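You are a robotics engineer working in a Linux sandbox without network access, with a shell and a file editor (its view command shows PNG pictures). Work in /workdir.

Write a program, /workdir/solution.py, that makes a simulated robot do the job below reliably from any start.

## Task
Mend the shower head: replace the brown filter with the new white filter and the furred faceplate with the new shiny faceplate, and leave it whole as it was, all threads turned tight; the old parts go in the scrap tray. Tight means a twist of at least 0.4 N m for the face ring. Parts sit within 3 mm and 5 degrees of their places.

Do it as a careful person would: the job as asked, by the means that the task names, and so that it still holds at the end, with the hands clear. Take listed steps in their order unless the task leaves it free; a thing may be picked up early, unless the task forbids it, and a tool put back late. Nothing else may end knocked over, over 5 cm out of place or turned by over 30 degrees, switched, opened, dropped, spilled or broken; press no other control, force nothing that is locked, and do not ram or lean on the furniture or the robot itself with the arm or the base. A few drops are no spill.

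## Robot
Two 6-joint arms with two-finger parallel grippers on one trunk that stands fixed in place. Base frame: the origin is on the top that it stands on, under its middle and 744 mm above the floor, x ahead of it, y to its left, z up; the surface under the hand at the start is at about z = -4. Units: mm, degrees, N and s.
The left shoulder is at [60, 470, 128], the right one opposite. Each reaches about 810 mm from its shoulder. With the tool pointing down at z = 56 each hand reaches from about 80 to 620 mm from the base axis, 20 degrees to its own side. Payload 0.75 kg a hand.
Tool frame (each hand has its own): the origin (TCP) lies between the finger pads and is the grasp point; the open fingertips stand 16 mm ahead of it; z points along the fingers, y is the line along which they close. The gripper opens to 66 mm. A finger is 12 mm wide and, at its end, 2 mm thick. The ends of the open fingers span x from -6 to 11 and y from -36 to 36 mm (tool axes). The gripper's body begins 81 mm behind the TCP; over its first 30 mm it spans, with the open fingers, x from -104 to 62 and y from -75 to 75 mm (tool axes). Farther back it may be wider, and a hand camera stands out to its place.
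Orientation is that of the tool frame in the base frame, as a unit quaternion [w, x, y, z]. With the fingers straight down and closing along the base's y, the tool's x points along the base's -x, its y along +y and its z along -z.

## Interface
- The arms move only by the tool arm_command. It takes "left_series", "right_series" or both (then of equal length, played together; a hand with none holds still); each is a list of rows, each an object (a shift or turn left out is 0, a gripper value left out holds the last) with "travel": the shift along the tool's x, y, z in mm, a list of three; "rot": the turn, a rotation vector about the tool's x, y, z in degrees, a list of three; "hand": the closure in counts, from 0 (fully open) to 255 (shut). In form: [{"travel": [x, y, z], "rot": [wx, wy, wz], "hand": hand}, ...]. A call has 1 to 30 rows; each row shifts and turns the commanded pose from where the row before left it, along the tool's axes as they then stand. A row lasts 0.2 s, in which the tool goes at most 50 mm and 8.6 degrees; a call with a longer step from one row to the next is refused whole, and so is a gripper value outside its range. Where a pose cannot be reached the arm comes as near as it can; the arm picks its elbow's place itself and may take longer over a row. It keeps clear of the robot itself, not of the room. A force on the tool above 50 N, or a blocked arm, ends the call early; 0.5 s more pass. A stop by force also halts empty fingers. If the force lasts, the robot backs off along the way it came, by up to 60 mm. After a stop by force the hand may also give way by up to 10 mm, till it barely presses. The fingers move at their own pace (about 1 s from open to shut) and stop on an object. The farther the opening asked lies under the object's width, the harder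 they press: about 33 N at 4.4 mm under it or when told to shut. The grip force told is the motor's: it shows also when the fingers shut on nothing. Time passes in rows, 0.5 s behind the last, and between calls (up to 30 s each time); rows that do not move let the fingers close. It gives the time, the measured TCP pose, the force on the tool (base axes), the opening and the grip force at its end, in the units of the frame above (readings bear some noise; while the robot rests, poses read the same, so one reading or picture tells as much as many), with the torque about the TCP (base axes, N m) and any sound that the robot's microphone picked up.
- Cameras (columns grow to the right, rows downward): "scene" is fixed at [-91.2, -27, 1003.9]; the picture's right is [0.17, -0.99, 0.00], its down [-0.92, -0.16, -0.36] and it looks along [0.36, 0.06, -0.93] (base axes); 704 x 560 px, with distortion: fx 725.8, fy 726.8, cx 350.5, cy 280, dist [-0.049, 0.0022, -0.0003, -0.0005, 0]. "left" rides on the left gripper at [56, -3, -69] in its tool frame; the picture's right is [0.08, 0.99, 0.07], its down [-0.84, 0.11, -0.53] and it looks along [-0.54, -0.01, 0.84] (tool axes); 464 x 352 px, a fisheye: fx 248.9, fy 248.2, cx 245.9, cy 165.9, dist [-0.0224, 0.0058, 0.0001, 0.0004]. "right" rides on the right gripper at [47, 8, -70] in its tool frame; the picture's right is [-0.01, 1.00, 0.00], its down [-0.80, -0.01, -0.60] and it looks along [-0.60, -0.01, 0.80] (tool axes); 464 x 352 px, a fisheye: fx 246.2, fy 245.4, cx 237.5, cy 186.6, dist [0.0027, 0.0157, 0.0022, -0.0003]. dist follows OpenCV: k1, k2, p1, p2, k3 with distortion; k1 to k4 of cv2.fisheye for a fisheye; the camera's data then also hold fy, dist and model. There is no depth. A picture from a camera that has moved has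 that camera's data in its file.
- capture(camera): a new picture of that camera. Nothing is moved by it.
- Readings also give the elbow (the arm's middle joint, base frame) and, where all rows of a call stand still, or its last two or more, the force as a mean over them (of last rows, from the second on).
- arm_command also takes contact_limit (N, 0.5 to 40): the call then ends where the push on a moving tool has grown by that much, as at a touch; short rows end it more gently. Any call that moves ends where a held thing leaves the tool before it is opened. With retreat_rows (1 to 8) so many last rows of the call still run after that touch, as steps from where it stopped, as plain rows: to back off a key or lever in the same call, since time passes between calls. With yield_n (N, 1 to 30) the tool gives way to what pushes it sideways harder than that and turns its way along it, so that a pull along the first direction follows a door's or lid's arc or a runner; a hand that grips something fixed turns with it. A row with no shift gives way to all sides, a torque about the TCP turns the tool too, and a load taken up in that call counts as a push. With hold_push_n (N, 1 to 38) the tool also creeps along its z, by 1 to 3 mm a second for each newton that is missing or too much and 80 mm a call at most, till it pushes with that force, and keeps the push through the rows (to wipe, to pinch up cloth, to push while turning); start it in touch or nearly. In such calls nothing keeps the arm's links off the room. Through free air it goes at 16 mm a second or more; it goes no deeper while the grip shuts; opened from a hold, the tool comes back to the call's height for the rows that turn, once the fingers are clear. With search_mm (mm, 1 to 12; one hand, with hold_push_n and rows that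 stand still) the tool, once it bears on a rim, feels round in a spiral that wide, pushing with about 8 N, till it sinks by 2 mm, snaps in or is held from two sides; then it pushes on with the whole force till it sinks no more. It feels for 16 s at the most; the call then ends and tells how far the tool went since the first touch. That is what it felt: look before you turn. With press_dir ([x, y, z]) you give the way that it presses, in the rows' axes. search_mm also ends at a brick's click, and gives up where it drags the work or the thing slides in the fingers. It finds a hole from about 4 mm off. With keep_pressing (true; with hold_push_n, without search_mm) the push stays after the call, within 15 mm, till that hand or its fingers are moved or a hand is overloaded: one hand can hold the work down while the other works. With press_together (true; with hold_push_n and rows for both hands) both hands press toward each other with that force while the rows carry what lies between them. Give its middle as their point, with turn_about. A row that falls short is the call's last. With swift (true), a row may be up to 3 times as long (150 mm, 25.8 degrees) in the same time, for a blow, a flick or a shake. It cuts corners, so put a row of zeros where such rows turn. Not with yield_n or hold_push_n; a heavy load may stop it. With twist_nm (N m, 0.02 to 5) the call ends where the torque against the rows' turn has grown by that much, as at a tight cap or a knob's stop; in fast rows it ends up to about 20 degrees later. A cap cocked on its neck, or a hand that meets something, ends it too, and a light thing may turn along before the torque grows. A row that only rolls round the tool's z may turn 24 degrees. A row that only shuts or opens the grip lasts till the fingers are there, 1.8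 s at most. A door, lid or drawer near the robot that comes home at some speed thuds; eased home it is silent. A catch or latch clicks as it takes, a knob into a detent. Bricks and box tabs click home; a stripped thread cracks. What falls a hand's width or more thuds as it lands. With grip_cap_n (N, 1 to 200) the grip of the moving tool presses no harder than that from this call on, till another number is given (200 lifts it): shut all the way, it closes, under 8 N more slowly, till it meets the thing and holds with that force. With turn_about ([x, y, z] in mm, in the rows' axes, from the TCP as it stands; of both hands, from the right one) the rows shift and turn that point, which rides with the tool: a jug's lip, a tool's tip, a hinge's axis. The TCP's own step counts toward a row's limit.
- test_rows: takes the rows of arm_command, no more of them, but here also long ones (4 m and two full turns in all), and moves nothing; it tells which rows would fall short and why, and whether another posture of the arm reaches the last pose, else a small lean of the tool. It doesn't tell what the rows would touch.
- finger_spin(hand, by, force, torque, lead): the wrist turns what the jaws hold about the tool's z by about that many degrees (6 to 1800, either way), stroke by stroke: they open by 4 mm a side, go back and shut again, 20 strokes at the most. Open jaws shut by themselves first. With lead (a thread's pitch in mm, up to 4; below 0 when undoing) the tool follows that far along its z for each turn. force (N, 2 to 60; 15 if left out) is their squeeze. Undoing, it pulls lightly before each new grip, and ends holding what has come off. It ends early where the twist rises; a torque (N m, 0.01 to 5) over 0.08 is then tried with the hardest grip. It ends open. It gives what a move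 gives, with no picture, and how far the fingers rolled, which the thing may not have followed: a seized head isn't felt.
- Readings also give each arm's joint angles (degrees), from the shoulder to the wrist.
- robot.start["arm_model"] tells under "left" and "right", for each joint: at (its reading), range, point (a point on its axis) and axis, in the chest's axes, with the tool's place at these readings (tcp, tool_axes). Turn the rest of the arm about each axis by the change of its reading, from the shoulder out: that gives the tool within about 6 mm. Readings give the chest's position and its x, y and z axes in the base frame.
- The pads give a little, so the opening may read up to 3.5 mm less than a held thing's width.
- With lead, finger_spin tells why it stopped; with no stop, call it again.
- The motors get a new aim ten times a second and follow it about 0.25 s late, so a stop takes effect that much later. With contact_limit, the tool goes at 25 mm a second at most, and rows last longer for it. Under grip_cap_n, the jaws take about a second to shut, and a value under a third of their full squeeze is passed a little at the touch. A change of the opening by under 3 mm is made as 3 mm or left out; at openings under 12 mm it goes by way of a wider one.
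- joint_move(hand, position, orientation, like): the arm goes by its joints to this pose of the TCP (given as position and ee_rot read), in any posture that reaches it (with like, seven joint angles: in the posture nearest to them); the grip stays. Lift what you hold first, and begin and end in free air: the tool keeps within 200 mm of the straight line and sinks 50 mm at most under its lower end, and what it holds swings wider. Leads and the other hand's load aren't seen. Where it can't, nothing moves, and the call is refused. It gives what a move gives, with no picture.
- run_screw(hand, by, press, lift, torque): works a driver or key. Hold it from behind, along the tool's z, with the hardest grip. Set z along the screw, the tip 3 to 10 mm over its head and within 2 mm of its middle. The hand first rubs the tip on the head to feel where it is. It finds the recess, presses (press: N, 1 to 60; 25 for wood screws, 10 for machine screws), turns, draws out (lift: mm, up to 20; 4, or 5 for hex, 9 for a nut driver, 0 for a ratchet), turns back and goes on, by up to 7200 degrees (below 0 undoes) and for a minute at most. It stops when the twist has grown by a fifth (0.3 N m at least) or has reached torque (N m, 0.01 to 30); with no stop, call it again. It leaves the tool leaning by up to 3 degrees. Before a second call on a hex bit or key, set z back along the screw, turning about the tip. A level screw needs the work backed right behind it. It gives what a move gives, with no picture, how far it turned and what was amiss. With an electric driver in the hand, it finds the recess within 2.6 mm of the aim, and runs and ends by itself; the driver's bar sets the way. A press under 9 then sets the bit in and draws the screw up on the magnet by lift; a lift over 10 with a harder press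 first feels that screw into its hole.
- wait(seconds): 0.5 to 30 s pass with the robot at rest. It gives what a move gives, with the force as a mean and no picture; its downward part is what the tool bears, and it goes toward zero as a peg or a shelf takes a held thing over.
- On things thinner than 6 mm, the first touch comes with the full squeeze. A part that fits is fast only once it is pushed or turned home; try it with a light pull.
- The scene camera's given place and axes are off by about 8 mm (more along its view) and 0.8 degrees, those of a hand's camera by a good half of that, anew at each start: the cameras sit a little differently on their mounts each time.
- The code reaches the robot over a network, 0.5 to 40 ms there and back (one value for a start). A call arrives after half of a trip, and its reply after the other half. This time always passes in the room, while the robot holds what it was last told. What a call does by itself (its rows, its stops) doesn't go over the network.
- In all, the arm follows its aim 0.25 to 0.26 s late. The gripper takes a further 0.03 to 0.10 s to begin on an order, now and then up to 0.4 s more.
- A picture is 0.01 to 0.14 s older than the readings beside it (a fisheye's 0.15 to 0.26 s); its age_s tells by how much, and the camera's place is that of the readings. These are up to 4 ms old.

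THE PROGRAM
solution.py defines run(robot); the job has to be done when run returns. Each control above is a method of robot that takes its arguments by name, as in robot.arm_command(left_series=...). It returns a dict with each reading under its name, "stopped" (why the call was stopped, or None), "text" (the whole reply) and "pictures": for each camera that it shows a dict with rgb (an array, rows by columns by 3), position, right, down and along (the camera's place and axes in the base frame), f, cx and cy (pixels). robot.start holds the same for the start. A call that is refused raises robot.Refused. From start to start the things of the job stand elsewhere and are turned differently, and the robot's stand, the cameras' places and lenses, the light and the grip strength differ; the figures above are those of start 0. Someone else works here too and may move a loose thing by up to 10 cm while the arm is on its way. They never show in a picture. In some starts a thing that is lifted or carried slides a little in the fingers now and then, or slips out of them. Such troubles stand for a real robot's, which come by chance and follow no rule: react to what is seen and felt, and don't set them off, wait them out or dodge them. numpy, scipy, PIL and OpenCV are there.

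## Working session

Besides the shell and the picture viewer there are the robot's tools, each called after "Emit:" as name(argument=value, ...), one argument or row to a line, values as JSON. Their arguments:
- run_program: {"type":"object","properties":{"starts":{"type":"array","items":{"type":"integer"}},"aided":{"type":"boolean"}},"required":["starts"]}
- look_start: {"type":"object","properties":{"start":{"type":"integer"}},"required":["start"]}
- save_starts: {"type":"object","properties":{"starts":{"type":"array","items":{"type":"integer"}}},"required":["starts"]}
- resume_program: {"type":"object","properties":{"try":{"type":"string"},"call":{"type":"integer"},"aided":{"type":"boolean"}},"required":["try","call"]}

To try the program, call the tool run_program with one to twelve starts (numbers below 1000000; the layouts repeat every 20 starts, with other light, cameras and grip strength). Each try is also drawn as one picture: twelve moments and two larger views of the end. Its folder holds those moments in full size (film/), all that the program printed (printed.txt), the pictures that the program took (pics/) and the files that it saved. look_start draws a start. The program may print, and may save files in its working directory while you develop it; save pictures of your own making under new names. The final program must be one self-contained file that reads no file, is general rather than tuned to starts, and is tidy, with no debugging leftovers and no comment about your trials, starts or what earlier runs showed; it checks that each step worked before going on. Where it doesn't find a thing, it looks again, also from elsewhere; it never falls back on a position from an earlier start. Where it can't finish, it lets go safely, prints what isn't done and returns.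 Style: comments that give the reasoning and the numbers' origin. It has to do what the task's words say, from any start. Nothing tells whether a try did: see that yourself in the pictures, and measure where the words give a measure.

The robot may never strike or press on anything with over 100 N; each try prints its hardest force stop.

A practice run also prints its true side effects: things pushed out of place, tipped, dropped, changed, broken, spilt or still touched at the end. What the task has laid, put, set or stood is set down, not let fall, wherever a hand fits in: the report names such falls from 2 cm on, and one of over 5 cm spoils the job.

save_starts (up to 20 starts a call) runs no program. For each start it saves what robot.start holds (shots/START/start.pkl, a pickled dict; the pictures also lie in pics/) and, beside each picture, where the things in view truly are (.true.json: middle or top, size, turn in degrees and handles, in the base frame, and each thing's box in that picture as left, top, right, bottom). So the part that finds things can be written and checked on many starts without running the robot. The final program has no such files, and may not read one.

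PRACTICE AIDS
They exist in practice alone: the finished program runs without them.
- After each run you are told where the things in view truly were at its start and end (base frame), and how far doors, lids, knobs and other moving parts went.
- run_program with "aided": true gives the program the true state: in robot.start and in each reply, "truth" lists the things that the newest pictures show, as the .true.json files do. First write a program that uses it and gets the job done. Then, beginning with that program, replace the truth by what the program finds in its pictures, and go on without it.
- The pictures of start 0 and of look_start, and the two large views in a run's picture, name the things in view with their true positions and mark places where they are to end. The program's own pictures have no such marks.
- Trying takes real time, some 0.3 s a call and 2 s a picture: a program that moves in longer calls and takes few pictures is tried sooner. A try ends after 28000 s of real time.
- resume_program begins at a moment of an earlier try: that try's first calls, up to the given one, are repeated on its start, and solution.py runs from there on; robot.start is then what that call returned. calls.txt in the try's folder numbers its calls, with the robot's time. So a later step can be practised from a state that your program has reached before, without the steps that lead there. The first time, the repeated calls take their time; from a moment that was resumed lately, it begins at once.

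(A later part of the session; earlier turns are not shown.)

```bash
cd /workdir && cat src/p0.py src/p1.py src/p3.py
```

```text
"""Mend the shower head: new filter, new faceplate, face ring tight, old parts in the scrap tray.

The head stands face up in the socket of a stand that is screwed to the top. The socket keeps it from turning, but not
from lifting. The filter is a friction fit in the body, the faceplate lies loose over the filter's end, and the face
ring screws down on the faceplate's flange.

The parts fit within about a millimetre, while the arms' readings are off by several. So everything is steered by the
hand cameras: models of the parts are fitted to the edges in their pictures, and the stand serves as the target by
which both arms are calibrated.

Units are mm, degrees, N and N m. A pose is a 4 x 4 matrix, in the base frame unless its name says otherwise.
"""
from itertools import product
from typing import NamedTuple

import cv2
import numpy as np
from scipy import ndimage
from scipy.optimize import least_squares
from scipy.spatial import cKDTree
from scipy.spatial.transform import Rotation

inv = np.linalg.inv
norm = np.linalg.norm
UP = np.array([0.0, 0.0, 1.0])
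FINGERS_DOWN = np.diag([-1.0, 1.0, -1.0])


# ======== Geometry


def rot(vector):
    """Rotation matrix of a rotation vector in degrees."""
    return cv2.Rodrigues(np.radians(np.asarray(vector, float)))[0]


def rotvec(matrix):
    """Rotation vector, in degrees, of a rotation matrix."""
    return np.degrees(Rotation.from_matrix(matrix).as_rotvec())


def frame(axes=np.eye(3), origin=(0, 0, 0)):
    pose = np.eye(4)
    pose[:3, :3], pose[:3, 3] = axes, origin
    return pose


def shift(vector):
    return frame(origin=vector)


def nudge(six):
    """Pose of a shift and a rotation vector."""
    return frame(rot(six[3:6]), six[:3])


def apply(pose, points):
    return np.asarray(points, float) @ pose[:3, :3].T + pose[:3, 3]


def apart(goal, pose):
    """Shift and turn, in base axes, that lead from pose to goal."""
    return np.r_[goal[:3, 3] - pose[:3, 3], rotvec(goal[:3, :3] @ pose[:3, :3].T)]


def unit(vector):
    return vector / (norm(vector, axis=-1, keepdims=True) + 1e-12)


def bearing(vector):
    """Direction of a vector as seen from above."""
    return np.degrees(np.arctan2(vector[1], vector[0]))


def tilt(pose):
    """Angle between a pose's z and the vertical."""
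    return np.degrees(np.arccos(np.clip(pose[2, 2], -1, 1)))


def eased(count):
    """Shares of a way in so many steps, slow at both ends."""
    return (1 - np.cos(np.pi * np.arange(1, count + 1) / count)) / 2


# ======== The arms


class Trouble(Exception):
    """A step did not work."""


class Arm:
    """One arm, with a model of how its soft joints lag behind their command.

    There are three poses of the tool: `command` is what the robot was last told, `told` is what it reads, and `pose` is
    where the tool is taken to be, which is the reading with the joints' calibrated offsets (bias).
    """

    JOINTS = [0, 1, 3, 4, 5, 6]  # the third of the seven readings is no joint
    # For each joint, from the difference between commanded and read angles:
    STIFFNESS = np.array([0.75, 4.45, 3.75, 0.35, 1.3, 0.18])  # N m for a degree of lag
    FRICTION = np.array([0.29, 0.05, 0.48, 0.13, 0.1, 0.37])  # degrees of lag against the way it last moved
    SAG = np.array([0, 0.23, -0.55, 0.03, 0, 0])  # degrees of steady lag
    DROOP = np.array([0, 0.158, 0, 0, 0.12, 0])  # lag under the arm's weight, for each mm that a degree lifts the tool

    def __init__(self, robot, side):
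        self.robot, self.side = robot, side
        model = robot.start["arm_model"][side]
        chest = np.array(robot.start["chest position"])
        self.q_model = np.array(model["at"])[self.JOINTS]
        self.limits = np.array(model["range"])[self.JOINTS]
        self.points = np.array(model["point"])[self.JOINTS] + chest
        self.axes = unit(np.array(model["axis"])[self.JOINTS])
        self.tool_model = frame(Rotation.from_matrix(np.transpose(model["tool_axes"])).as_matrix(), model["tcp"] + chest)
        self.shoulder = self.points[1]
        self.bias = np.zeros(6)
        self.load = None
        self.sag, self.friction = self.SAG.copy(), self.FRICTION.copy()
        self.read(robot.start)
        self.command = self.told
        # The camera's pose in the tool's frame: as calibrated, and as the robot tells it.
        self.mount = inv(self.told) @ camera_pose(robot.start["pictures"][side])
        self.told_mount = self.mount

    def chain(self, q):
        """Tool pose and Jacobian (per degree) at the joint angles q."""
        link, axes, points = np.eye(4), [], []
        for axis, point, turn in zip(self.axes, self.points, q - self.q_model):
            axes.append(link[:3, :3] @ axis)
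            points.append(apply(link, point))
            turned = rot(axis * turn)
            link = link @ frame(turned, point - turned @ point)
        pose = link @ self.tool_model
        return pose, np.hstack([np.radians(np.cross(axes, pose[:3, 3] - points)), axes]).T

    def forward(self, q):
        return self.chain(q)[0]

    def inverse(self, goal, seed):
        """Joint angles near seed that reach goal, or None."""
        q = np.array(seed, float)
        for _ in range(25):
            pose, jacobian = self.chain(q)
            miss = apart(goal, pose)
            if np.abs(miss).max() < 1e-3:
                return q
            step = np.linalg.lstsq(jacobian, miss, rcond=None)[0]
            q += step * min(1, 20 / np.abs(step).max())
        return None

    def solve(self, goal, bend=26):
        """Joint angles for goal with the elbow up and the wrist not flipped, or None.

        They stay 7 degrees off their limits, and the elbow stays bent: a stretched arm cannot make small corrections.
        """
        out = goal[:3, 3] - 200 * goal[:3, 2] - self.shoulder
        q = np.array([bearing(out) * self.axes[0, 2], 20, 70, 0, 90, 0])
        q[5] = rotvec(self.forward(q)[:3, :3].T @ goal[:3, :3])[2] * (self.axes[5] @ self.tool_model[:3, 2])
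        q = self.inverse(goal, q)
        if q is not None:
            if np.cos(np.radians(q[3])) < 0:
                q[3:] = q[3:] * [1, -1, 1] + [180, 0, 180]
            q = self.inverse(goal, (q + 180) % 360 - 180)
        if q is None or (q < self.limits[:, 0] + 7).any() or (q > self.limits[:, 1] - 7).any() or q[2] < bend:
            return None
        return q

    def stance(self, position, lean=0.0, turn=0.0):
        """Tool pose with the fingers down, leaning by lean along a heading that is turn off the arm's own."""
        heading = bearing(position - self.shoulder) + turn
        return frame(rot(UP * heading) @ rot([0, -lean, 0]) @ FINGERS_DOWN, position)

    def within_reach(self, pose):
        """Joint angles for a pose in free air, with the least lean that brings it within reach."""
        across = unit(np.cross(pose[:3, 3] - self.shoulder, UP))
        for lean in sorted(range(-45, 61, 3), key=abs):
            q = self.solve(frame(rot(across * lean) @ pose[:3, :3], pose[:3, 3]))
            if q is not None:
                return q
        raise Trouble(f"the {self.side} arm cannot reach {pose[:3, 3].round()}")

    def read(self, reply):
        self.reply = reply
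        w, x, y, z = reply[self.side + "_ee_rot"]
        self.told = frame(Rotation.from_quat([x, y, z, w]).as_matrix(), reply[self.side + "_position"])
        # The angles are rounded to 0.1 degrees, which is a millimetre at the tool. The pose gives them more finely.
        angles = np.array(reply[self.side + "_joint angles"])[self.JOINTS]
        solved = self.inverse(self.told, angles)
        self.motors = angles if solved is None else solved
        self.width = reply[self.side + "_grip_width"]
        self.force = np.array(reply.get(self.side + "_mean force", reply[self.side + "_wrist_force"]))
        self.twist = -np.dot(reply[self.side + "_torque"], self.told[:3, 2])

    @property
    def q(self):
        return self.motors + self.bias

    @property
    def pose(self):
        return self.forward(self.q)

    def lag(self):
        """How far each joint is behind its command."""
        aim = self.inverse(self.command, self.motors)
        return np.zeros(6) if aim is None else aim - self.motors

    def lead(self, q, sense):
        """How far to command each joint beyond q so that it stops at q; sense is the way it moves."""
        droop = self.DROOP * self.chain(q)[1][2]
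        return self.sag + droop + sense * np.maximum(self.friction + np.abs(droop) / 2, 0.05)

    def strain(self, q, force):
        """The lag of the joints with which the tool exerts this force."""
        return force @ np.degrees(self.chain(q)[1][:3]) / 1000 / self.STIFFNESS

    def regain_command(self):
        """Rows count from the commanded pose, which cannot be read. A move to where the tool is makes it known."""
        reply = self.reply
        self.command = self.told
        self.read(self.robot.joint_move(hand=self.side, position=reply[self.side + "_position"],
                                        orientation=reply[self.side + "_ee_rot"],
                                        like=reply[self.side + "_joint angles"]))

    def play(self, poses, opening=None, rest=2, **options):
        """Command these poses, then rest for some rows. Gives False if a torque stop ended the move."""
        rows = []
        for pose in poses:
            way = apart(pose, self.command)
            # A row may be 50 mm and 8.6 degrees long.
            for remaining in range(int(max(norm(way[:3]) / 45, norm(way[3:]) / 8.3)) + 1, 0, -1):
                step = inv(self.command) @ pose
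                travel, turn = (step[:3, 3] / remaining).round(1), (rotvec(step[:3, :3]) / remaining).round(2)
                rows.append({"travel": travel.tolist(), "rot": turn.tolist()})
                self.command = self.command @ frame(rot(turn), travel)
        rows += [{"travel": [0, 0, 0]} for _ in range(rest)]
        if opening is not None:
            rows[0]["hand"] = int(np.clip(round(255 * (1 - opening / 66)), 0, 255))
        for chunk in np.array_split(rows, (len(rows) + 29) // 30):
            self.read(self.robot.arm_command(**{self.side + "_series": list(chunk)}, **options))
            stopped = self.reply["stopped"]
            if self.load and self.width < 8:
                raise Trouble(f"the {self.load.name} has left the fingers")
            if stopped and "torque grew" in stopped:
                self.regain_command()
                return False
            if stopped or "out of reach" in self.reply["text"]:
                raise Trouble(stopped or f"the {self.side} arm fell short of its way")
        return True

    def follow(self, path, free=True, boost=0.0, newtons=0.0):
        """Move through a path of joint angles, leading each joint by its lag, and press down with newtons.

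        In free air, what the move falls short by improves the model of the lag.
        """
        aim, sense, run, poses = self.q, np.zeros(6), np.zeros(6), []
        for q in path:
            move = np.where(np.abs(q - aim) > 0.03, q - aim, 0)
            run = np.where(move * sense < 0, 0, run) + np.abs(move)
            aim, sense = aim + move, np.where(move, np.sign(move), sense)
            ahead = self.lead(aim, sense) + sense * boost + self.strain(aim, UP * -newtons)
            poses.append(self.forward(aim - self.bias + ahead))
        self.play(poses)
        if free:
            short = np.clip(aim - self.q, -0.4, 0.4) * (run > 1)
            self.sag += 0.25 * short
            self.friction += 0.1 * short * sense

    def swing(self, q_goal):
        """A long move by the joints. The shoulder lifts where the tool would dip on the way."""
        miss = apart(self.forward(q_goal), self.pose)
        count = int(max(norm(miss[:3]) / 22, norm(miss[3:]) / 5, np.abs(q_goal - self.q).max() / 5)) + 2
        path = self.q + np.outer(eased(count), q_goal - self.q)
        for q, share in zip(path, eased(count)):
            pose, jacobian = self.chain(q)
            sag = max(self.pose[2, 3] + share * miss[2] - pose[2, 3], 0)
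            q[1] += sag / jacobian[2, 1]
        self.follow(path)

    def trace(self, poses, **options):
        """Move the tool through these poses."""
        path = [self.q]
        for pose in poses:
            path.append(self.inverse(pose, path[-1]))
            if path[-1] is None:
                raise Trouble(f"the {self.side} arm cannot reach {pose[:3, 3].round()}")
        self.follow(path[1:], **options)

    def glide(self, goal, step=6, **options):
        """Move the tool along a straight line, by step mm a row on average."""
        pose = self.pose
        miss = apart(goal, pose)
        shares = eased(int(max(norm(miss[:3]) / step, norm(miss[3:]) / 5)) + 2)
        self.trace([frame(rot(miss[3:] * share) @ pose[:3, :3], pose[:3, 3] + miss[:3] * share) for share in shares],
                   **options)

    def settle(self, goal, across=0.5, height=1.0):
        """Bring the tool within these distances of goal, or after many corrections within a few times as much.

        Each joint that moves sticks again a little off its aim, so as few are moved as will do. A joint that falls
        short gets more lead (boost) the next time it goes that way.
        """
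        allowed, boosts = np.array([across, across, height, 1.0, 1.0, 3.0]), np.zeros((2, 6))

        def worst(miss):
            return max(norm(miss[:2]), np.abs(miss[2:]).max())

        for i in range(24):
            before = self.q
            pose, jacobian = self.chain(before)
            miss, jacobian = apart(goal, pose) / allowed, jacobian / allowed[:, None]
            if worst(miss) < max(1, i / 6):
                if i > 9: LOG('   settle', i, apart(goal, self.pose))  # dev
                return
            for joints in ([0], [4], [1], [0, 4], [3, 4], [0, 1, 4], [0, 2, 4], [0, 1, 2, 4], list(range(6))):
                step = np.zeros(6)
                step[joints] = np.linalg.lstsq(jacobian[:, joints], miss, rcond=None)[0]
                if worst(miss - jacobian @ step) < 0.75:
                    break
            way = (step > 0).astype(int), np.arange(6)
            self.follow([before + step], boost=boosts[way])
            short = (before + step - self.q) * np.sign(step)
            boosts[way] = np.clip(boosts[way] + np.clip(short / 2, -0.2, 0.1), -0.3, 0.8)
        raise Trouble(f"the {self.side} hand does not get to its place")

    def feel_down(self, goal, slack):
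        """Lower the tool to goal; where it is held up by more than slack, circle ever wider till it sinks."""
        self.glide(goal, step=3, free=False)
        for radius in (1.5, 3):
            height = self.pose[2, 3] - goal[2, 3]
            if height > slack:
                self.trace([shift(point) @ goal for point in circle(radius, height - 4.5, 27)[0]], free=False)
                self.glide(goal, step=3, free=False)
                LOG('  orbit', radius, height, apart(self.pose, goal)[:3])
        return self.pose[2, 3] - goal[2, 3] < slack

    def push_down(self, goal):
        """Push the tool straight down toward goal, harder whenever it stalls; tells how far above it stays."""
        newtons, height = 0, self.pose[2, 3] - goal[2, 3]
        while height > 2 and newtons < 25:
            self.glide(shift(UP * max(height - 6, -2)) @ goal, step=3, free=False, newtons=newtons)
            before, height = height, self.pose[2, 3] - goal[2, 3]
            LOG('  push', newtons, apart(self.pose, goal)[:3], self.force[2])
            newtons += 3 * (height > before - 3)
        self.press(0)
        return height

    def correct(self, offset):
        """Change the joints' offsets so that the tool is taken to lie so much farther."""
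        self.bias = self.bias + np.linalg.lstsq(self.chain(self.q)[1], np.r_[offset, 0, 0, 0], rcond=1e-3)[0]

    def press(self, newtons, aside=0.0):
        """Press down, and along the vector aside, where the tool is. With 0, the arm is relaxed."""
        strain = self.strain(self.q, aside - UP * newtons)
        before, after = self.lag(), self.lead(self.q, np.sign(strain) * [0, 1, 0, 0, 0, 0]) + strain
        count = int(2 * np.abs(after - before).max()) + 2
        self.play([self.forward(self.motors + before + share * (after - before)) for share in eased(count)])

    def roll(self, degrees, pace, lead=0.0, twist=None):
        """Turn about the tool's z, by pace degrees a row, along a thread of this lead.

        Gives False if the torque against the turn grew by twist before the end.
        """
        count = int(abs(degrees) / pace) + 1
        step = np.array([0, 0, lead * degrees / 360, 0, 0, degrees]) / count
        options = {"twist_nm": twist} if twist else {}
        for rows in np.array_split(range(count), (count + 27) // 28):
            if not self.play([self.command @ nudge(step * (i + 1)) for i in range(len(rows))], **options):
                return False
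            if twist:
                # Each call counts the growth anew, so take off what has built up beyond the wrist's own friction,
                # which is 0.2 N m at most.
                options["twist_nm"] = float(twist - max(np.sign(degrees) * self.twist - 0.2, 0))
                if options["twist_nm"] < 0.15:
                    return False
        return True

    def grip(self, opening, **options):
        """Set the opening, and give the fingers their time: they move by about 12 mm a row."""
        if abs(opening - self.width) > 1:
            self.play([], opening=opening, rest=int(abs(opening - self.width) / 12) + 4, **options)

    def shut(self):
        """Meet the thing gently, so that it can centre itself between the pads, and then squeeze fully."""
        self.grip(0, grip_cap_n=10)
        self.grip(0, grip_cap_n=200)

    def look(self):
        """A picture from this hand's camera, with the camera's calibrated pose."""
        picture = Picture(self.robot.capture(camera=self.side)["pictures"][self.side])
        motors = self.inverse(picture.pose @ inv(self.told_mount), self.motors)
        if motors is not None:
            self.motors = motors
        picture.pose = self.pose @ self.mount
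        picture.mask_fingers(inv(self.mount), self.width)
        return picture


# ======== The room that things take up, as clouds of points


def box_cloud(low, high):
    """Points on the faces of a box, at most 12 mm apart."""
    grid = np.stack(np.meshgrid(*(np.linspace(a, b, int((b - a) / 12) + 2) for a, b in zip(low, high))), -1).reshape(-1, 3)
    return grid[((grid == low) | (grid == high)).any(1)]


def drum_cloud(radius, low, high):
    """Points on the wall and the top of a cylinder, about 10 mm apart."""
    heights = np.linspace(low, high, int((high - low) / 10) + 2)
    return np.vstack([circle(radius, z, int(radius * 0.7))[0] for z in heights] + [circle(radius / 2, high, 6)[0]])


# The gripper's body in the tool's frame: its given extent, divided up as it shows in the pictures.
HAND_BODY = np.vstack([box_cloud((-35, -77, -98), (30, 77, -70)),  # rail
                       box_cloud((35, -20, -92), (62, 20, -68)),  # camera
                       box_cloud((-113, -26, -135), (0, 26, -95)),  # bracket
                       drum_cloud(35, -230, -98)])  # wrist


def hand_cloud(opening):
    """The gripper with its two wedge-shaped fingers."""
    tip, root = np.array([[-2.5, 0, 16], [7.3, 2, 16]]), np.array([[-27, 4, -50], [27, 29, -50]])
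    finger = np.vstack([box_cloud(*(tip + share * (root - tip))) for share in np.linspace(0, 1.15, 9)])
    finger = np.unique(finger, axis=0) + [0, opening / 2, 0]
    return np.vstack([HAND_BODY, finger, finger * [1, -1, 1]])


# What stands on the top of the robot itself: the camera's mast at the origin, and a foot under each shoulder.
MAST = np.vstack([drum_cloud(55, -10, 45), drum_cloud(40, 45, 100),
                  apply(frame(rot([0, -16, 0]), UP * 90), drum_cloud(22, 0, 400))])
ARM_FEET = np.vstack([cloud + [60, side * 470, 0] for side in (-1, 1)
                      for cloud in (box_cloud((-102, -102, 0), (102, 102, 10)), drum_cloud(85, 10, 70))])


class Part:
    """A round part. Heights are counted from its underside, at size 1.

    diameter, tips: where the fingers take it when it stands upright, and the height of their ends
    seat: height of its underside over the top when it is in its place on the head
    overlap: how far it has to rise from there to be free
    waist: the height at which it is taken when it lies on its side or upside down
    mark: the height at which most of its tone is
    cant: slope of its axis when it lies on its side
    """

    def __init__(self, name, shape, tone, diameter, tips, seat=0.0, overlap=0.0, waist=0.0, mark=0.0, cant=0.0):
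        self.name, self.shape, self.tone = name, shape, tone
        self.diameter, self.tips, self.seat, self.overlap, self.waist = diameter, tips, seat, overlap, waist
        self.mark, self.cant = mark, cant
        drums = [piece for piece in shape.pieces if isinstance(piece, Drum)]
        self.radius = max(drum.radius for drum in drums)
        self.cloud = np.vstack([drum_cloud(drum.radius, drum.low, drum.high) + [*drum.centre, 0] for drum in drums])
        self.pose = None  # None while it is held, or has to be looked for
        self.in_hand = None  # its pose in the frame of the tool that holds it

    def matches(self, seen):
        """Whether a fit is good enough to be this part, for the way in which it lies."""
        return seen.count > 12 and seen.share > (self.shape.enough, 0.55, 0.42)[quarters(seen.pose)]


def quarters(pose):
    """0 for a part that stands upright, 1 on its side, 2 upside down."""
    return round(tilt(pose) / 90)


def aslant(pose):
    """Whether a part's axis is clearly off the vertical."""
    return 9 < tilt(pose) < 171
```

```bash
cd /workdir && cat src/p2.py
```

```text
# ======== Pictures


def camera_pose(data):
    axes = np.transpose([data["right"], data["down"], data["along"]])
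    return frame(Rotation.from_matrix(axes).as_matrix(), data["position"])


def sample(image, pixels, how=cv2.INTER_CUBIC):
    pixels = np.asarray(pixels, np.float32)
    return cv2.remap(image, pixels[..., 0], pixels[..., 1], how, borderMode=cv2.BORDER_REPLICATE)


def ramp(value, zero, one):
    """A soft threshold that is 0 at zero and 1 at one."""
    return np.clip((value - zero) / (one - zero), 0, 1)


# One finger in the tool's frame, with y counted from its pad, as measured in the hand cameras' pictures: the three
# sharp edges round its tip, and a polygon that covers all that the camera sees of it.
FINGER_EDGES = np.array([[[12.85, 13.9, -12], [7.3, 1.68, 16]],
                         [[7.3, 0.09, 16], [-2.55, 0.03, 16]],
                         [[-2.55, 0.03, 16], [-15.43, 3.6, -20]]])
FINGER_SHADOW = np.array([[22, 75, -40], [17, 25, -27], [14.5, 17.5, -20], [7.3, 1.7, 16], [7.3, 0, 16], [-2.6, 0, 16],
                          [-37, 9.5, -80], [-37, 75, -80]])


class Picture:
    """A picture with its camera's pose and lens, and a map from 0 to 1 for each colour that matters (tones)."""

    def __init__(self, data):
        self.pose = camera_pose(data)
        self.focal = np.array([data["f"], data.get("fy", data["f"])])
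        self.centre = np.array([data["cx"], data["cy"]])
        self.dist = np.r_[data.get("dist", []), np.zeros(5)]
        self.fisheye = data.get("model") == "fisheye"
        rgb = np.asarray(data["rgb"], np.float32)
        self.rgb = rgb  # dev
        # Pixels that tell nothing about the things: the border, and later the fingers.
        self.blind = np.ones(rgb.shape[:2], np.uint8)
        self.blind[3:-3, 3:-3] = 0
        # The top is grey and fills most of the view (of a hand camera, the upper half). Dividing by its colour takes
        # out brightness and colour cast, so the levels below are relative to the top, which is 1.
        some = rgb[:len(rgb) // 2 if self.fisheye else None].reshape(-1, 3)[::7]
        greyish = some[(some.min(1) > 50) & (some.max(1) < 225) & (np.ptp(some, axis=1) < 0.25 * some.max(1))]
        self.colour = rgb / (np.median(greyish, axis=0) if len(greyish) > 100 else np.float32(128))
        red, green, blue = np.moveaxis(self.colour, 2, 0)
        self.light = self.colour.mean(2)
        bluish = (blue - red) / (blue + red + 0.2)
        reddish = (red - green) / (red + green + 0.2)
        # Each ramp runs from the colour of what is around a thing to the thing's own.
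        self.tones = {
            "navy": ramp(bluish, 0, 0.2),
            "steel": ramp(bluish, 0.2, 0),
            "black": ramp(self.colour.max(2), 0.8, 0.4),
            "dark": ramp(self.colour.max(2), 1.0, 0.1),
            "cream": (ramp(red, 0.5, 1.3) + ramp(bluish, 0, -0.06)) / 2 * ramp(reddish, 0.16, 0.08),
            "blue": ramp(bluish, 0.15, 0.4) * ramp(blue, 0.4, 1.0),
            "red": ramp(reddish, 0.2, 0.35),
            "brown": ramp((green - blue) / (green + blue + 0.2), 0.11, 0.25) * ramp(reddish, 0.35, 0.25),
        }
        # Chrome has no colour of its own. It shows as colourless, not dark, and full of sharp changes of light.
        steep = ndimage.gaussian_gradient_magnitude(np.log(self.light + 0.2), 0.8)
        plain = ramp(np.abs(bluish), 0.2, 0.1) * ramp(np.abs(reddish), 0.2, 0.1)
        self.tones["speckled"] = ramp(ndimage.maximum_filter(steep, 3), 0.025, 0.06) * plain * ramp(
            ndimage.median_filter(self.light, 5), 0.35, 0.55)

    def pixels(self, points):
        """Pixels of points given in the camera's frame (OpenCV's two lens models)."""
        x, y, z = np.moveaxis(np.asarray(points, float), -1, 0)
        k = self.dist
        if self.fisheye:
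            radius = np.hypot(x, y) + 1e-9
            angle = np.arctan2(radius, z)
            a2 = np.minimum(angle, 1.5) ** 2
            gain = angle * (1 + a2 * (k[0] + a2 * (k[1] + a2 * (k[2] + a2 * k[3])))) / radius
            u, v = x * gain, y * gain
        else:
            x, y = x / np.maximum(z, 1e-3), y / np.maximum(z, 1e-3)
            r2 = np.minimum(x * x + y * y, 2)
            gain = 1 + r2 * (k[0] + r2 * (k[1] + r2 * k[4]))
            u = x * gain + 2 * k[2] * x * y + k[3] * (r2 + 2 * x * x)
            v = y * gain + k[2] * (r2 + 2 * y * y) + 2 * k[3] * x * y
        return np.stack([u, v], -1) * self.focal + self.centre

    def project(self, points):
        """Pixels of points given in the base frame."""
        return self.pixels(apply(inv(self.pose), points))

    def shows(self, pixels):
        last = np.array(self.blind.shape[::-1]) - 1
        column, row = np.moveaxis(np.clip(pixels, 0, last).round().astype(int), -1, 0)
        return self.blind[row, column] == 0

    def plan_view(self, image, z):
        """An image of this camera, redrawn on GRID as if all that it shows lay at the height z."""
        pixels = self.project(GRID + UP * z)
        return sample(image, pixels, cv2.INTER_LINEAR) * self.shows(pixels)

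    def shadow(self, cloud):
        """Mask of what a cloud of points, some 10 mm apart, covers."""
        mask = np.zeros(self.blind.shape, np.uint8)
        points = apply(inv(self.pose), cloud)
        points = points[points[:, 2] > 20]
        for (column, row), distance in zip(self.pixels(points), norm(points, axis=1)):
            cv2.circle(mask, (int(column), int(row)), int(9 * self.focal[0] / distance) + 1, 1, -1)
        return mask

    def mask_fingers(self, tool, width):
        """Mark the fingers as blind; tool is the tool's pose in the camera's frame."""
        for side in (-1, 1):
            corners = (FINGER_SHADOW + [0, width / 2, 0]) * [1, side, 1]
            border = np.vstack([np.linspace(a, b, 12) for a, b in zip(corners, np.roll(corners, -1, 0))])
            polygon = self.pixels(apply(tool, border)).round().astype(np.int32)
            cv2.fillPoly(self.blind, [polygon], 1)
            cv2.polylines(self.blind, [polygon], True, 1, 7)

    def dark_spots(self, near, within, radius):
        """Centres of the dark spots of about this radius that lie within so many pixels of near."""
        depth = ndimage.gaussian_laplace(self.light, max(radius, 0.8)) * max(radius, 0.8) ** 2
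        deepest = (depth == ndimage.maximum_filter(depth, 3)) & (depth > 0.06) & (self.blind == 0)
        row, column = np.nonzero(deepest)
        spots = np.c_[column, row].astype(float)
        # A parabola through three neighbours gives the fraction of a pixel.
        for axis, (down, right) in enumerate(((0, 1), (1, 0))):
            before, at, after = (depth[row + i * down, column + i * right] for i in (-1, 0, 1))
            spots[:, axis] += 0.5 * (before - after) / (before - 2 * at + after - 1e-9)
        return spots[norm(spots - near, axis=1) < within]

    def edges(self, pixels, normals, tones, reach):
        """Look along each outward normal for an edge within reach pixels. Gives the edges and which were found.

        Where the tone is known it has to fall off outward. That tells a thing's own edge from its shadow's.
        """
        offsets = np.arange(-reach - 2, reach + 2.1, 0.5)
        lines = pixels[:, None] + normals[:, None] * offsets[:, None]

        def slope(image, chosen, blur):
            return 2 * ndimage.gaussian_filter1d(sample(image, lines[chosen]), blur, axis=1, order=1, mode="nearest")

        score = norm(slope(self.colour, slice(None), 1.4), axis=2)
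        for tone in set(tones) & set(self.tones):
            chosen = tones == tone
            score[chosen] = np.sqrt(score[chosen] * np.maximum(-slope(self.tones[tone], chosen, 3), 0))
        peak = (score == ndimage.maximum_filter1d(score, 3, axis=1)) & (np.abs(offsets) <= reach)
        rows = np.arange(len(pixels))
        # Of two edges of like strength, the nearer one wins.
        best = np.clip((score * peak * np.exp(-0.35 * (offsets / reach) ** 2)).argmax(1), 1, len(offsets) - 2)
        before, at, after = (score[rows, best + i] for i in (-1, 0, 1))
        offset = offsets[best] + 0.5 * np.clip(0.5 * (before - after) / (before - 2 * at + after - 1e-9), -1, 1)
        return pixels + normals * offset[:, None], peak[rows, best] & (at > 0.03)


# ======== Models of the things, and how they are fitted to a picture


def circle(radius, z, count, centre=(0, 0)):
    """Points of a level circle and its tangents."""
    angle = np.arange(count) * 2 * np.pi / count
    cos, sin, zero = np.cos(angle), np.sin(angle), np.zeros(count)
    return np.c_[centre[0] + radius * cos, centre[1] + radius * sin, zero + z], np.c_[-sin, cos, zero]


class Drum(NamedTuple):
    """An upright cylinder. Without a tone it shows no outline, but still hides what is behind it."""

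    radius: float
    low: float
    high: float
    tone: str = ""
    centre: tuple = (0, 0)

    def raised(self, height):
        return self._replace(low=self.low + height, high=self.high + height)

    def outline(self, eye):
        """Points and tangents of the silhouette, all running the same way round it."""
        points, tangents = circle(self.radius, 0, int(2 * self.radius) + 2, self.centre)
        toward = eye[:2] - self.centre
        near = (points[:, :2] - self.centre) @ toward > self.radius ** 2
        top, bottom = near != (eye[2] > self.high), near == (eye[2] > self.low)
        tangents *= np.where(near, 1, -1)[:, None]
        points = np.vstack([points[top] + UP * self.high, points[bottom] + UP * self.low])
        tangents = np.vstack([-tangents[top], tangents[bottom]])
        if norm(toward) > 1.1 * self.radius:
            for side in (-1, 1):
                angle = np.radians(bearing(toward)) + side * np.arccos(self.radius / norm(toward))
                x, y = self.centre + self.radius * np.array([np.cos(angle), np.sin(angle)])
                flank = np.array([[x, y, z] for z in np.arange(self.low + 2, self.high - 2, 3.5)]).reshape(-1, 3)
                points, tangents = np.vstack([points, flank]), np.vstack([tangents, 0 * flank + side * UP])
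        return points, tangents

    def hides(self, points, eye, margin):
        """Which points lie behind the cylinder, with its radius widened by margin."""
        ray, start = eye - points, points[:, :2] - self.centre
        ends = (np.array([[self.low], [self.high]]) - points[:, 2]) / (ray[:, 2] + 1e-9)
        enter, leave = np.maximum(ends.min(0), 0), np.minimum(ends.max(0), 1)
        nearest = np.clip(-(start * ray[:, :2]).sum(1) / ((ray[:, :2] ** 2).sum(1) + 1e-9), enter, leave)
        return (leave > enter + 1e-4) & (norm(start + nearest[:, None] * ray[:, :2], axis=1) < self.radius + margin)


class Bore(NamedTuple):
    """A hole along the axis, given by the circles at its two ends."""

    low_radius: float
    low: float
    high_radius: float
    high: float
    tone: str

    def outline(self, eye):
        """The nearer circle, and what is seen through it of the farther one."""
        ends, found = [(self.low_radius, self.low), (self.high_radius, self.high)], []
        for (radius, z), (other_radius, other_z) in (ends, ends[::-1]):
            points, tangents = circle(radius, z, int(2 * radius) + 2)
            crossing = points + (eye - points) * (other_z - z) / (eye[2] - z + 1e-9)
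            through = norm(crossing[:, :2], axis=1) < other_radius
            shown = through | ((eye[2] - z) * (z - other_z) > 0)
            found.append((points[shown], (tangents * np.where(through == (eye[2] > z), -1, 1)[:, None])[shown]))
        return [np.vstack(column) for column in zip(*found)]

    def hides(self, points, eye, margin):
        return np.zeros(len(points), bool)


class Slab(NamedTuple):
    """A flat box on the top."""

    half_x: float
    half_y: float
    high: float
    tone: str

    def outline(self, eye):
        points, tangents = [], []
        for out in np.array([[1, 0], [0, 1], [-1, 0], [0, -1]]):
            along = np.array([-out[1], out[0]])
            z = 0 if eye[:2] @ out > np.abs(out) @ self[:2] else self.high
            points += [[*((out + along * share) * self[:2]), z] for share in np.linspace(-0.92, 0.92, 20)]
            tangents += [[*along, 0]] * 20
        return np.array(points), np.array(tangents)

    def hides(self, points, eye, margin):
        return np.zeros(len(points), bool)


class Shape:
    """A thing made of pieces. It counts as seen where the share `enough` of its outline meets edges."""

    def __init__(self, *pieces, enough=0.5):
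        self.pieces, self.enough = pieces, enough
        self.height = max(piece.high for piece in pieces)

    def under(self, other, height):
        """This shape with another one on it."""
        return Shape(*self.pieces, *(piece.raised(height) for piece in other.pieces if isinstance(piece, Drum)))

    def hides(self, points, eye):
        return np.any([piece.hides(points, eye, 1.5) for piece in self.pieces], axis=0)

    def outline(self, eye):
        """Points, tangents and tones of what shows of the pieces' outlines."""
        found = []
        for piece in self.pieces:
            if piece.tone:
                points, tangents = piece.outline(eye)
                hidden = np.zeros(len(points), bool)
                for other in self.pieces:
                    if other is not piece and not isinstance(piece, Bore):
                        hidden |= other.hides(points, eye, 1.0 if isinstance(piece, Slab) else -0.1)
                    # In front of a piece of the same tone there is no edge to be seen either.
                    if other.tone == piece.tone and isinstance(piece, Drum) and other.high == piece.low:
                        hidden |= other.hides(points, 2 * points - eye, -0.1)
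                found.append((points[~hidden], tangents[~hidden], np.full((~hidden).sum(), piece.tone)))
        return [np.concatenate(column) for column in zip(*found)]

    def match(self, picture, placed, reach, covered):
        """Pair the outline with edges. Gives model points, normals, edge pixels and how many were looked for."""
        points, tangents, tones = self.outline(apply(inv(placed), picture.pose[:3, 3]))
        pixels = picture.project(apply(placed, points))
        along = unit(picture.project(apply(placed, points + 0.1 * tangents)) - pixels)
        keep = picture.shows(pixels) & ~covered(apply(placed, points))
        if not keep.any():
            return points[:0], pixels[:0], pixels[:0], 0
        normals = along[keep] @ [[0, 1], [-1, 0]]
        targets, found = picture.edges(pixels[keep], normals, tones[keep], reach)
        return points[keep][found], normals[found], targets[found], keep.sum()


class Fingers(Shape):
    """The fingertips, in the tool's frame."""

    height = 0

    def __init__(self, width):
        self.width = width

    def outline(self, eye):
        points, tangents = [], []
        for side in (-1, 1):
            for (a, b), count in zip((FINGER_EDGES + [0, self.width / 2, 0]) * [1, side, 1], (16, 8, 16)):
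                points += [a + share * (b - a) for share in np.linspace(0.12, 0.88, count)]
                tangents += [side * unit(b - a)] * count
        return np.array(points), np.array(tangents), np.full(len(points), "black")


class Perforated(Shape):
    """The shiny faceplate. Its outline mirrors the room, so the holes are used whenever they face up."""

    # 37 holes: one in the middle, and rings of 6, 12 and 18 that lie 4.95 mm apart.
    HOLES = np.vstack([circle(4.95 * ring, 20, max(1, 6 * ring))[0] for ring in range(4)])

    def match(self, picture, placed, reach, covered):
        if placed[2, 2] < 0.5:
            return super().match(picture, placed, reach, covered)
        holes = self.HOLES
        pixels = picture.project(apply(placed, holes))
        spacing = norm(pixels[1:7] - pixels[0], axis=1).mean()
        spots = picture.dark_spots(pixels[0], 3.5 * spacing + reach, spacing / 7)
        if len(spots) < 10:
            return holes[:0], pixels[:0], pixels[:0], 0
        # Try each spot as the middle hole, in each turn of the pattern, which repeats after 60 degrees.
        tree, best = cKDTree(spots), -1
        slides = np.vstack([[0, 0], spots[norm(spots - pixels[0], axis=1) < 1.5 * reach] - pixels[0]])
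        for turn in range(0, 60, 2):
            turned = self.HOLES @ rot(UP * turn).T
            tried = picture.project(apply(placed, turned)) + slides[:, None]
            scores = np.exp(-(4 * tree.query(tried)[0] / spacing) ** 2).sum(1)
            if scores.max() > best:
                best, holes, pixels = scores.max(), turned, tried[scores.argmax()]
        shown = picture.shows(pixels) & ~covered(apply(placed, holes))
        distance, nearest = tree.query(pixels)
        found = shown & (distance < 0.4 * spacing)
        # A hole fixes both column and row, so it counts as two edges.
        return (np.repeat(holes[found], 2, 0), np.tile(np.eye(2), (found.sum(), 1)),
                np.repeat(spots[nearest[found]], 2, 0), 2 * shown.sum())


class Sighting(NamedTuple):
    """A fitted pose, with the share and the count of the model's points that lie within a pixel of an edge."""

    pose: np.ndarray
    share: float
    count: int

    @property
    def score(self):
        """Points that fit, less half of those that do not."""
        return self.count * (1.5 - 0.5 / max(self.share, 0.1))


def fit(picture, shape, guess, size, spread, reach=8, cover=(), axes=np.eye(3)):
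    """Move a shape from guess till its outline lies on the picture's edges.

    spread tells how far off the guess may be: three shifts and three turns, along the given axes. It settles what one
    picture cannot tell. The search for edges narrows from reach to 2 pixels, and stray edges get little weight.
    cover lists shapes, with their poses, that may stand in front.
    """
    pivot, scale = frame(axes, apply(guess, UP * shape.height * size)), np.diag([size, size, size, 1])
    eye = picture.pose[:3, 3]

    def posed(x):
        return pivot @ nudge(x) @ inv(pivot) @ guess

    def covered(points):
        hidden = np.zeros(len(points), bool)
        for other, pose in cover:
            hidden |= other.hides(apply(inv(pose @ scale), points), apply(inv(pose @ scale), eye))
        return hidden

    def misses(x):
        return ((picture.project(apply(posed(x) @ scale, points)) - targets) * normals).sum(1)

    x, prior = np.zeros(6), np.diag(np.asarray(spread, float) ** -2)
    reaches = [r for r in (30, 20, 13, 8, 5, 3) if r <= reach] + [2, 2]
    for reach in reaches:
        points, normals, targets, expected = shape.match(picture, posed(x) @ scale, reach, covered)
        if len(points) < 8:
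            return Sighting(guess, 0.0, 0)
        for softness in (reach / 2, reach / 3, reach / 4, reach / 4):
            miss = misses(x)
            jacobian = np.transpose([(misses(x + 0.01 * e) - miss) / 0.01 for e in np.eye(6)])
            weighted = jacobian.T / (1 + (miss / softness) ** 2) / (reach / 2) ** 2
            x = x - np.linalg.solve(weighted @ jacobian + prior, weighted @ miss + prior @ x)
    count = int((np.abs(misses(x)) < 1).sum())
    DRAW(picture, apply(posed(x) @ scale, points), targets, count / expected, posed(x), size)
    return Sighting(posed(x), count / expected, count)


# The things at size 1, as measured in the hand cameras' pictures; z runs up from each one's underside. They all share
# one scale, which is found in the calibration. The stand has a plate, four screws, a socket and the head's body in it.
STAND = Shape(Slab(39.9, 59.8, 8, "navy"),
              *(Drum(4.58, 8, 11.5, "steel", (x, y)) for x in (-28, 28) for y in (-47.8, 47.8)),
              Drum(27, 8, 26), Drum(25, 50, 93.65))
RING = Shape(Drum(28.45, 0, 16, "dark"), Bore(25.2, 3, 21.4, 16, "dark"), enough=0.4)
OLD_PLATE = Shape(Drum(24.5, 0, 2.5, "cream"), Drum(20.7, 2.5, 20, "cream"))
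NEW_PLATE = Perforated(Drum(24.6, 0, 2.5, "any"), Drum(20.8, 2.5, 20, "any"), Bore(18.5, 0, 0, 1, "any"), enough=0.87)
NEW_FILTER = Shape(Drum(16.55, 0, 3, "blue"), Drum(16.2, 3, 42.3), Drum(16.55, 42.3, 54.3, "blue"))
OLD_FILTER = Shape(Drum(16.55, 0, 54.3, "brown"))
# Heights over the top: the body's rim, on which the faceplate lies, and the undersides of the seated ring and filter.
RIM, RING_SEAT, FILTER_SEAT = 93.65, 84.55, 53.5
OLD_HEAD = STAND.under(RING, RING_SEAT).under(Shape(Drum(20.8, 6.9, 20, "cream")), RIM)


# ======== Rough search in plan views of the top

CELL = 2.5
GRID = np.stack(np.meshgrid(np.arange(-90, 620, CELL), np.arange(-520, 520, CELL), [0], indexing="ij"), -1)[:, :, 0]
# Where a loose part is looked for: the top within the arms' reach, without their feet and the camera mast's.
WORKTOP = ((np.abs(GRID[..., 0] - 230) < 260) & (np.abs(GRID[..., 1]) < np.where(GRID[..., 0] < 175, 362, 460))
           & (norm(GRID, axis=2) > 65))


def disc_mean(view, outer, inner=-1):
    """Mean of a plan view over a disc or a ring about each cell."""
    distance = CELL * norm(np.mgrid[-24:25, -24:25], axis=0)
    kernel = ((distance <= outer) & (distance > inner)).astype(np.float32)
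    mean = cv2.filter2D(view.astype(np.float32), -1, kernel / kernel.sum(), borderType=cv2.BORDER_CONSTANT)
    return np.maximum(mean, 0)


def peaks(score, least):
    """Up to four places with the best scores, a part's width apart."""
    found = []
    while score.max() > least and len(found) < 4:
        found.append(GRID[np.unravel_index(score.argmax(), score.shape)])
        DBG(score.max())
        score = score * (norm(GRID - found[-1], axis=2) > 50)
    return found


def largest_patch(mask):
    labels, count = ndimage.label(ndimage.binary_opening(mask, iterations=2))
    return labels == 1 + np.bincount(labels.ravel(), minlength=2)[1:].argmax()


def spot_heads(picture, table):
    """Places with a cream face in a black ring over a navy plate, each at its own height."""
    cream, black, navy = (picture.plan_view(picture.tones[tone], table + z)
                          for tone, z in (("cream", 113), ("black", 98), ("navy", 8)))
    score = disc_mean(cream, 16) * disc_mean(black, 29, 22) * disc_mean(navy, 60, 30) * (norm(GRID, axis=2) > 90)
    return [spot + UP * table for spot in peaks(score, 0.04)]


def red_cells(picture, table):
    """The tray's footprint: red at the heights of both its floor and its rim, whatever the slant of the view."""
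    return np.all([picture.plan_view(picture.tones["red"], table + z) > 0.5 for z in (6, 28)], axis=0)


def spot_tray(picture, table):
    """The tray's pose (x along its length) and its half length and width, or None."""
    cells = GRID[largest_patch(red_cells(picture, table))]
    if len(cells) < 1000:  # a third of the tray
        return None
    centre, (length, width), yaw = cv2.minAreaRect(cells[:, :2].astype(np.float32))
    return frame(rot(UP * (yaw + 90 * (width > length))), [*centre, table]), np.sort([length, width])[::-1] / 2


def spot_leaflet(picture, table):
    """A cloud of points on the leaflet that stands behind the work, or None. It is known as printed white paper."""
    red, green, blue = (picture.plan_view(picture.colour[..., i], table) for i in range(3))
    printed = (disc_mean(picture.plan_view(picture.tones["speckled"], table), 55) > 0.13) & (GRID[..., 0] > 280)
    white = np.percentile((red * printed)[GRID[..., 0] > 350], 98)
    paper = printed & (np.minimum(red, 1.08 * green) > max(0.85 * white, 1.15)) & (blue < 1.03 * red)
    paper = ndimage.binary_closing(ndimage.binary_opening(paper), iterations=3)
    labels = ndimage.label(paper)[0]
    cells = GRID[paper & (np.bincount(labels.ravel())[labels] > 450)]
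    if len(cells) < 1000:
        return None
    # Only its near edge truly lies on the top. From there it leans back by 0.72 mm for each mm of height.
    hull = cv2.convexHull(cells[:, :2].astype(np.float32))[:, 0]
    foot = np.vstack([np.linspace(a, b, int(norm(b - a) / 10) + 2) for a, b in zip(hull, np.roll(hull, -1, 0))
                      if a[1] - b[1] > 0.5 * norm(b - a)])
    return np.vstack([np.c_[foot, 0 * foot[:, 0]] + [0.72 * z, 0, table + z] for z in range(0, 300, 10)])
```

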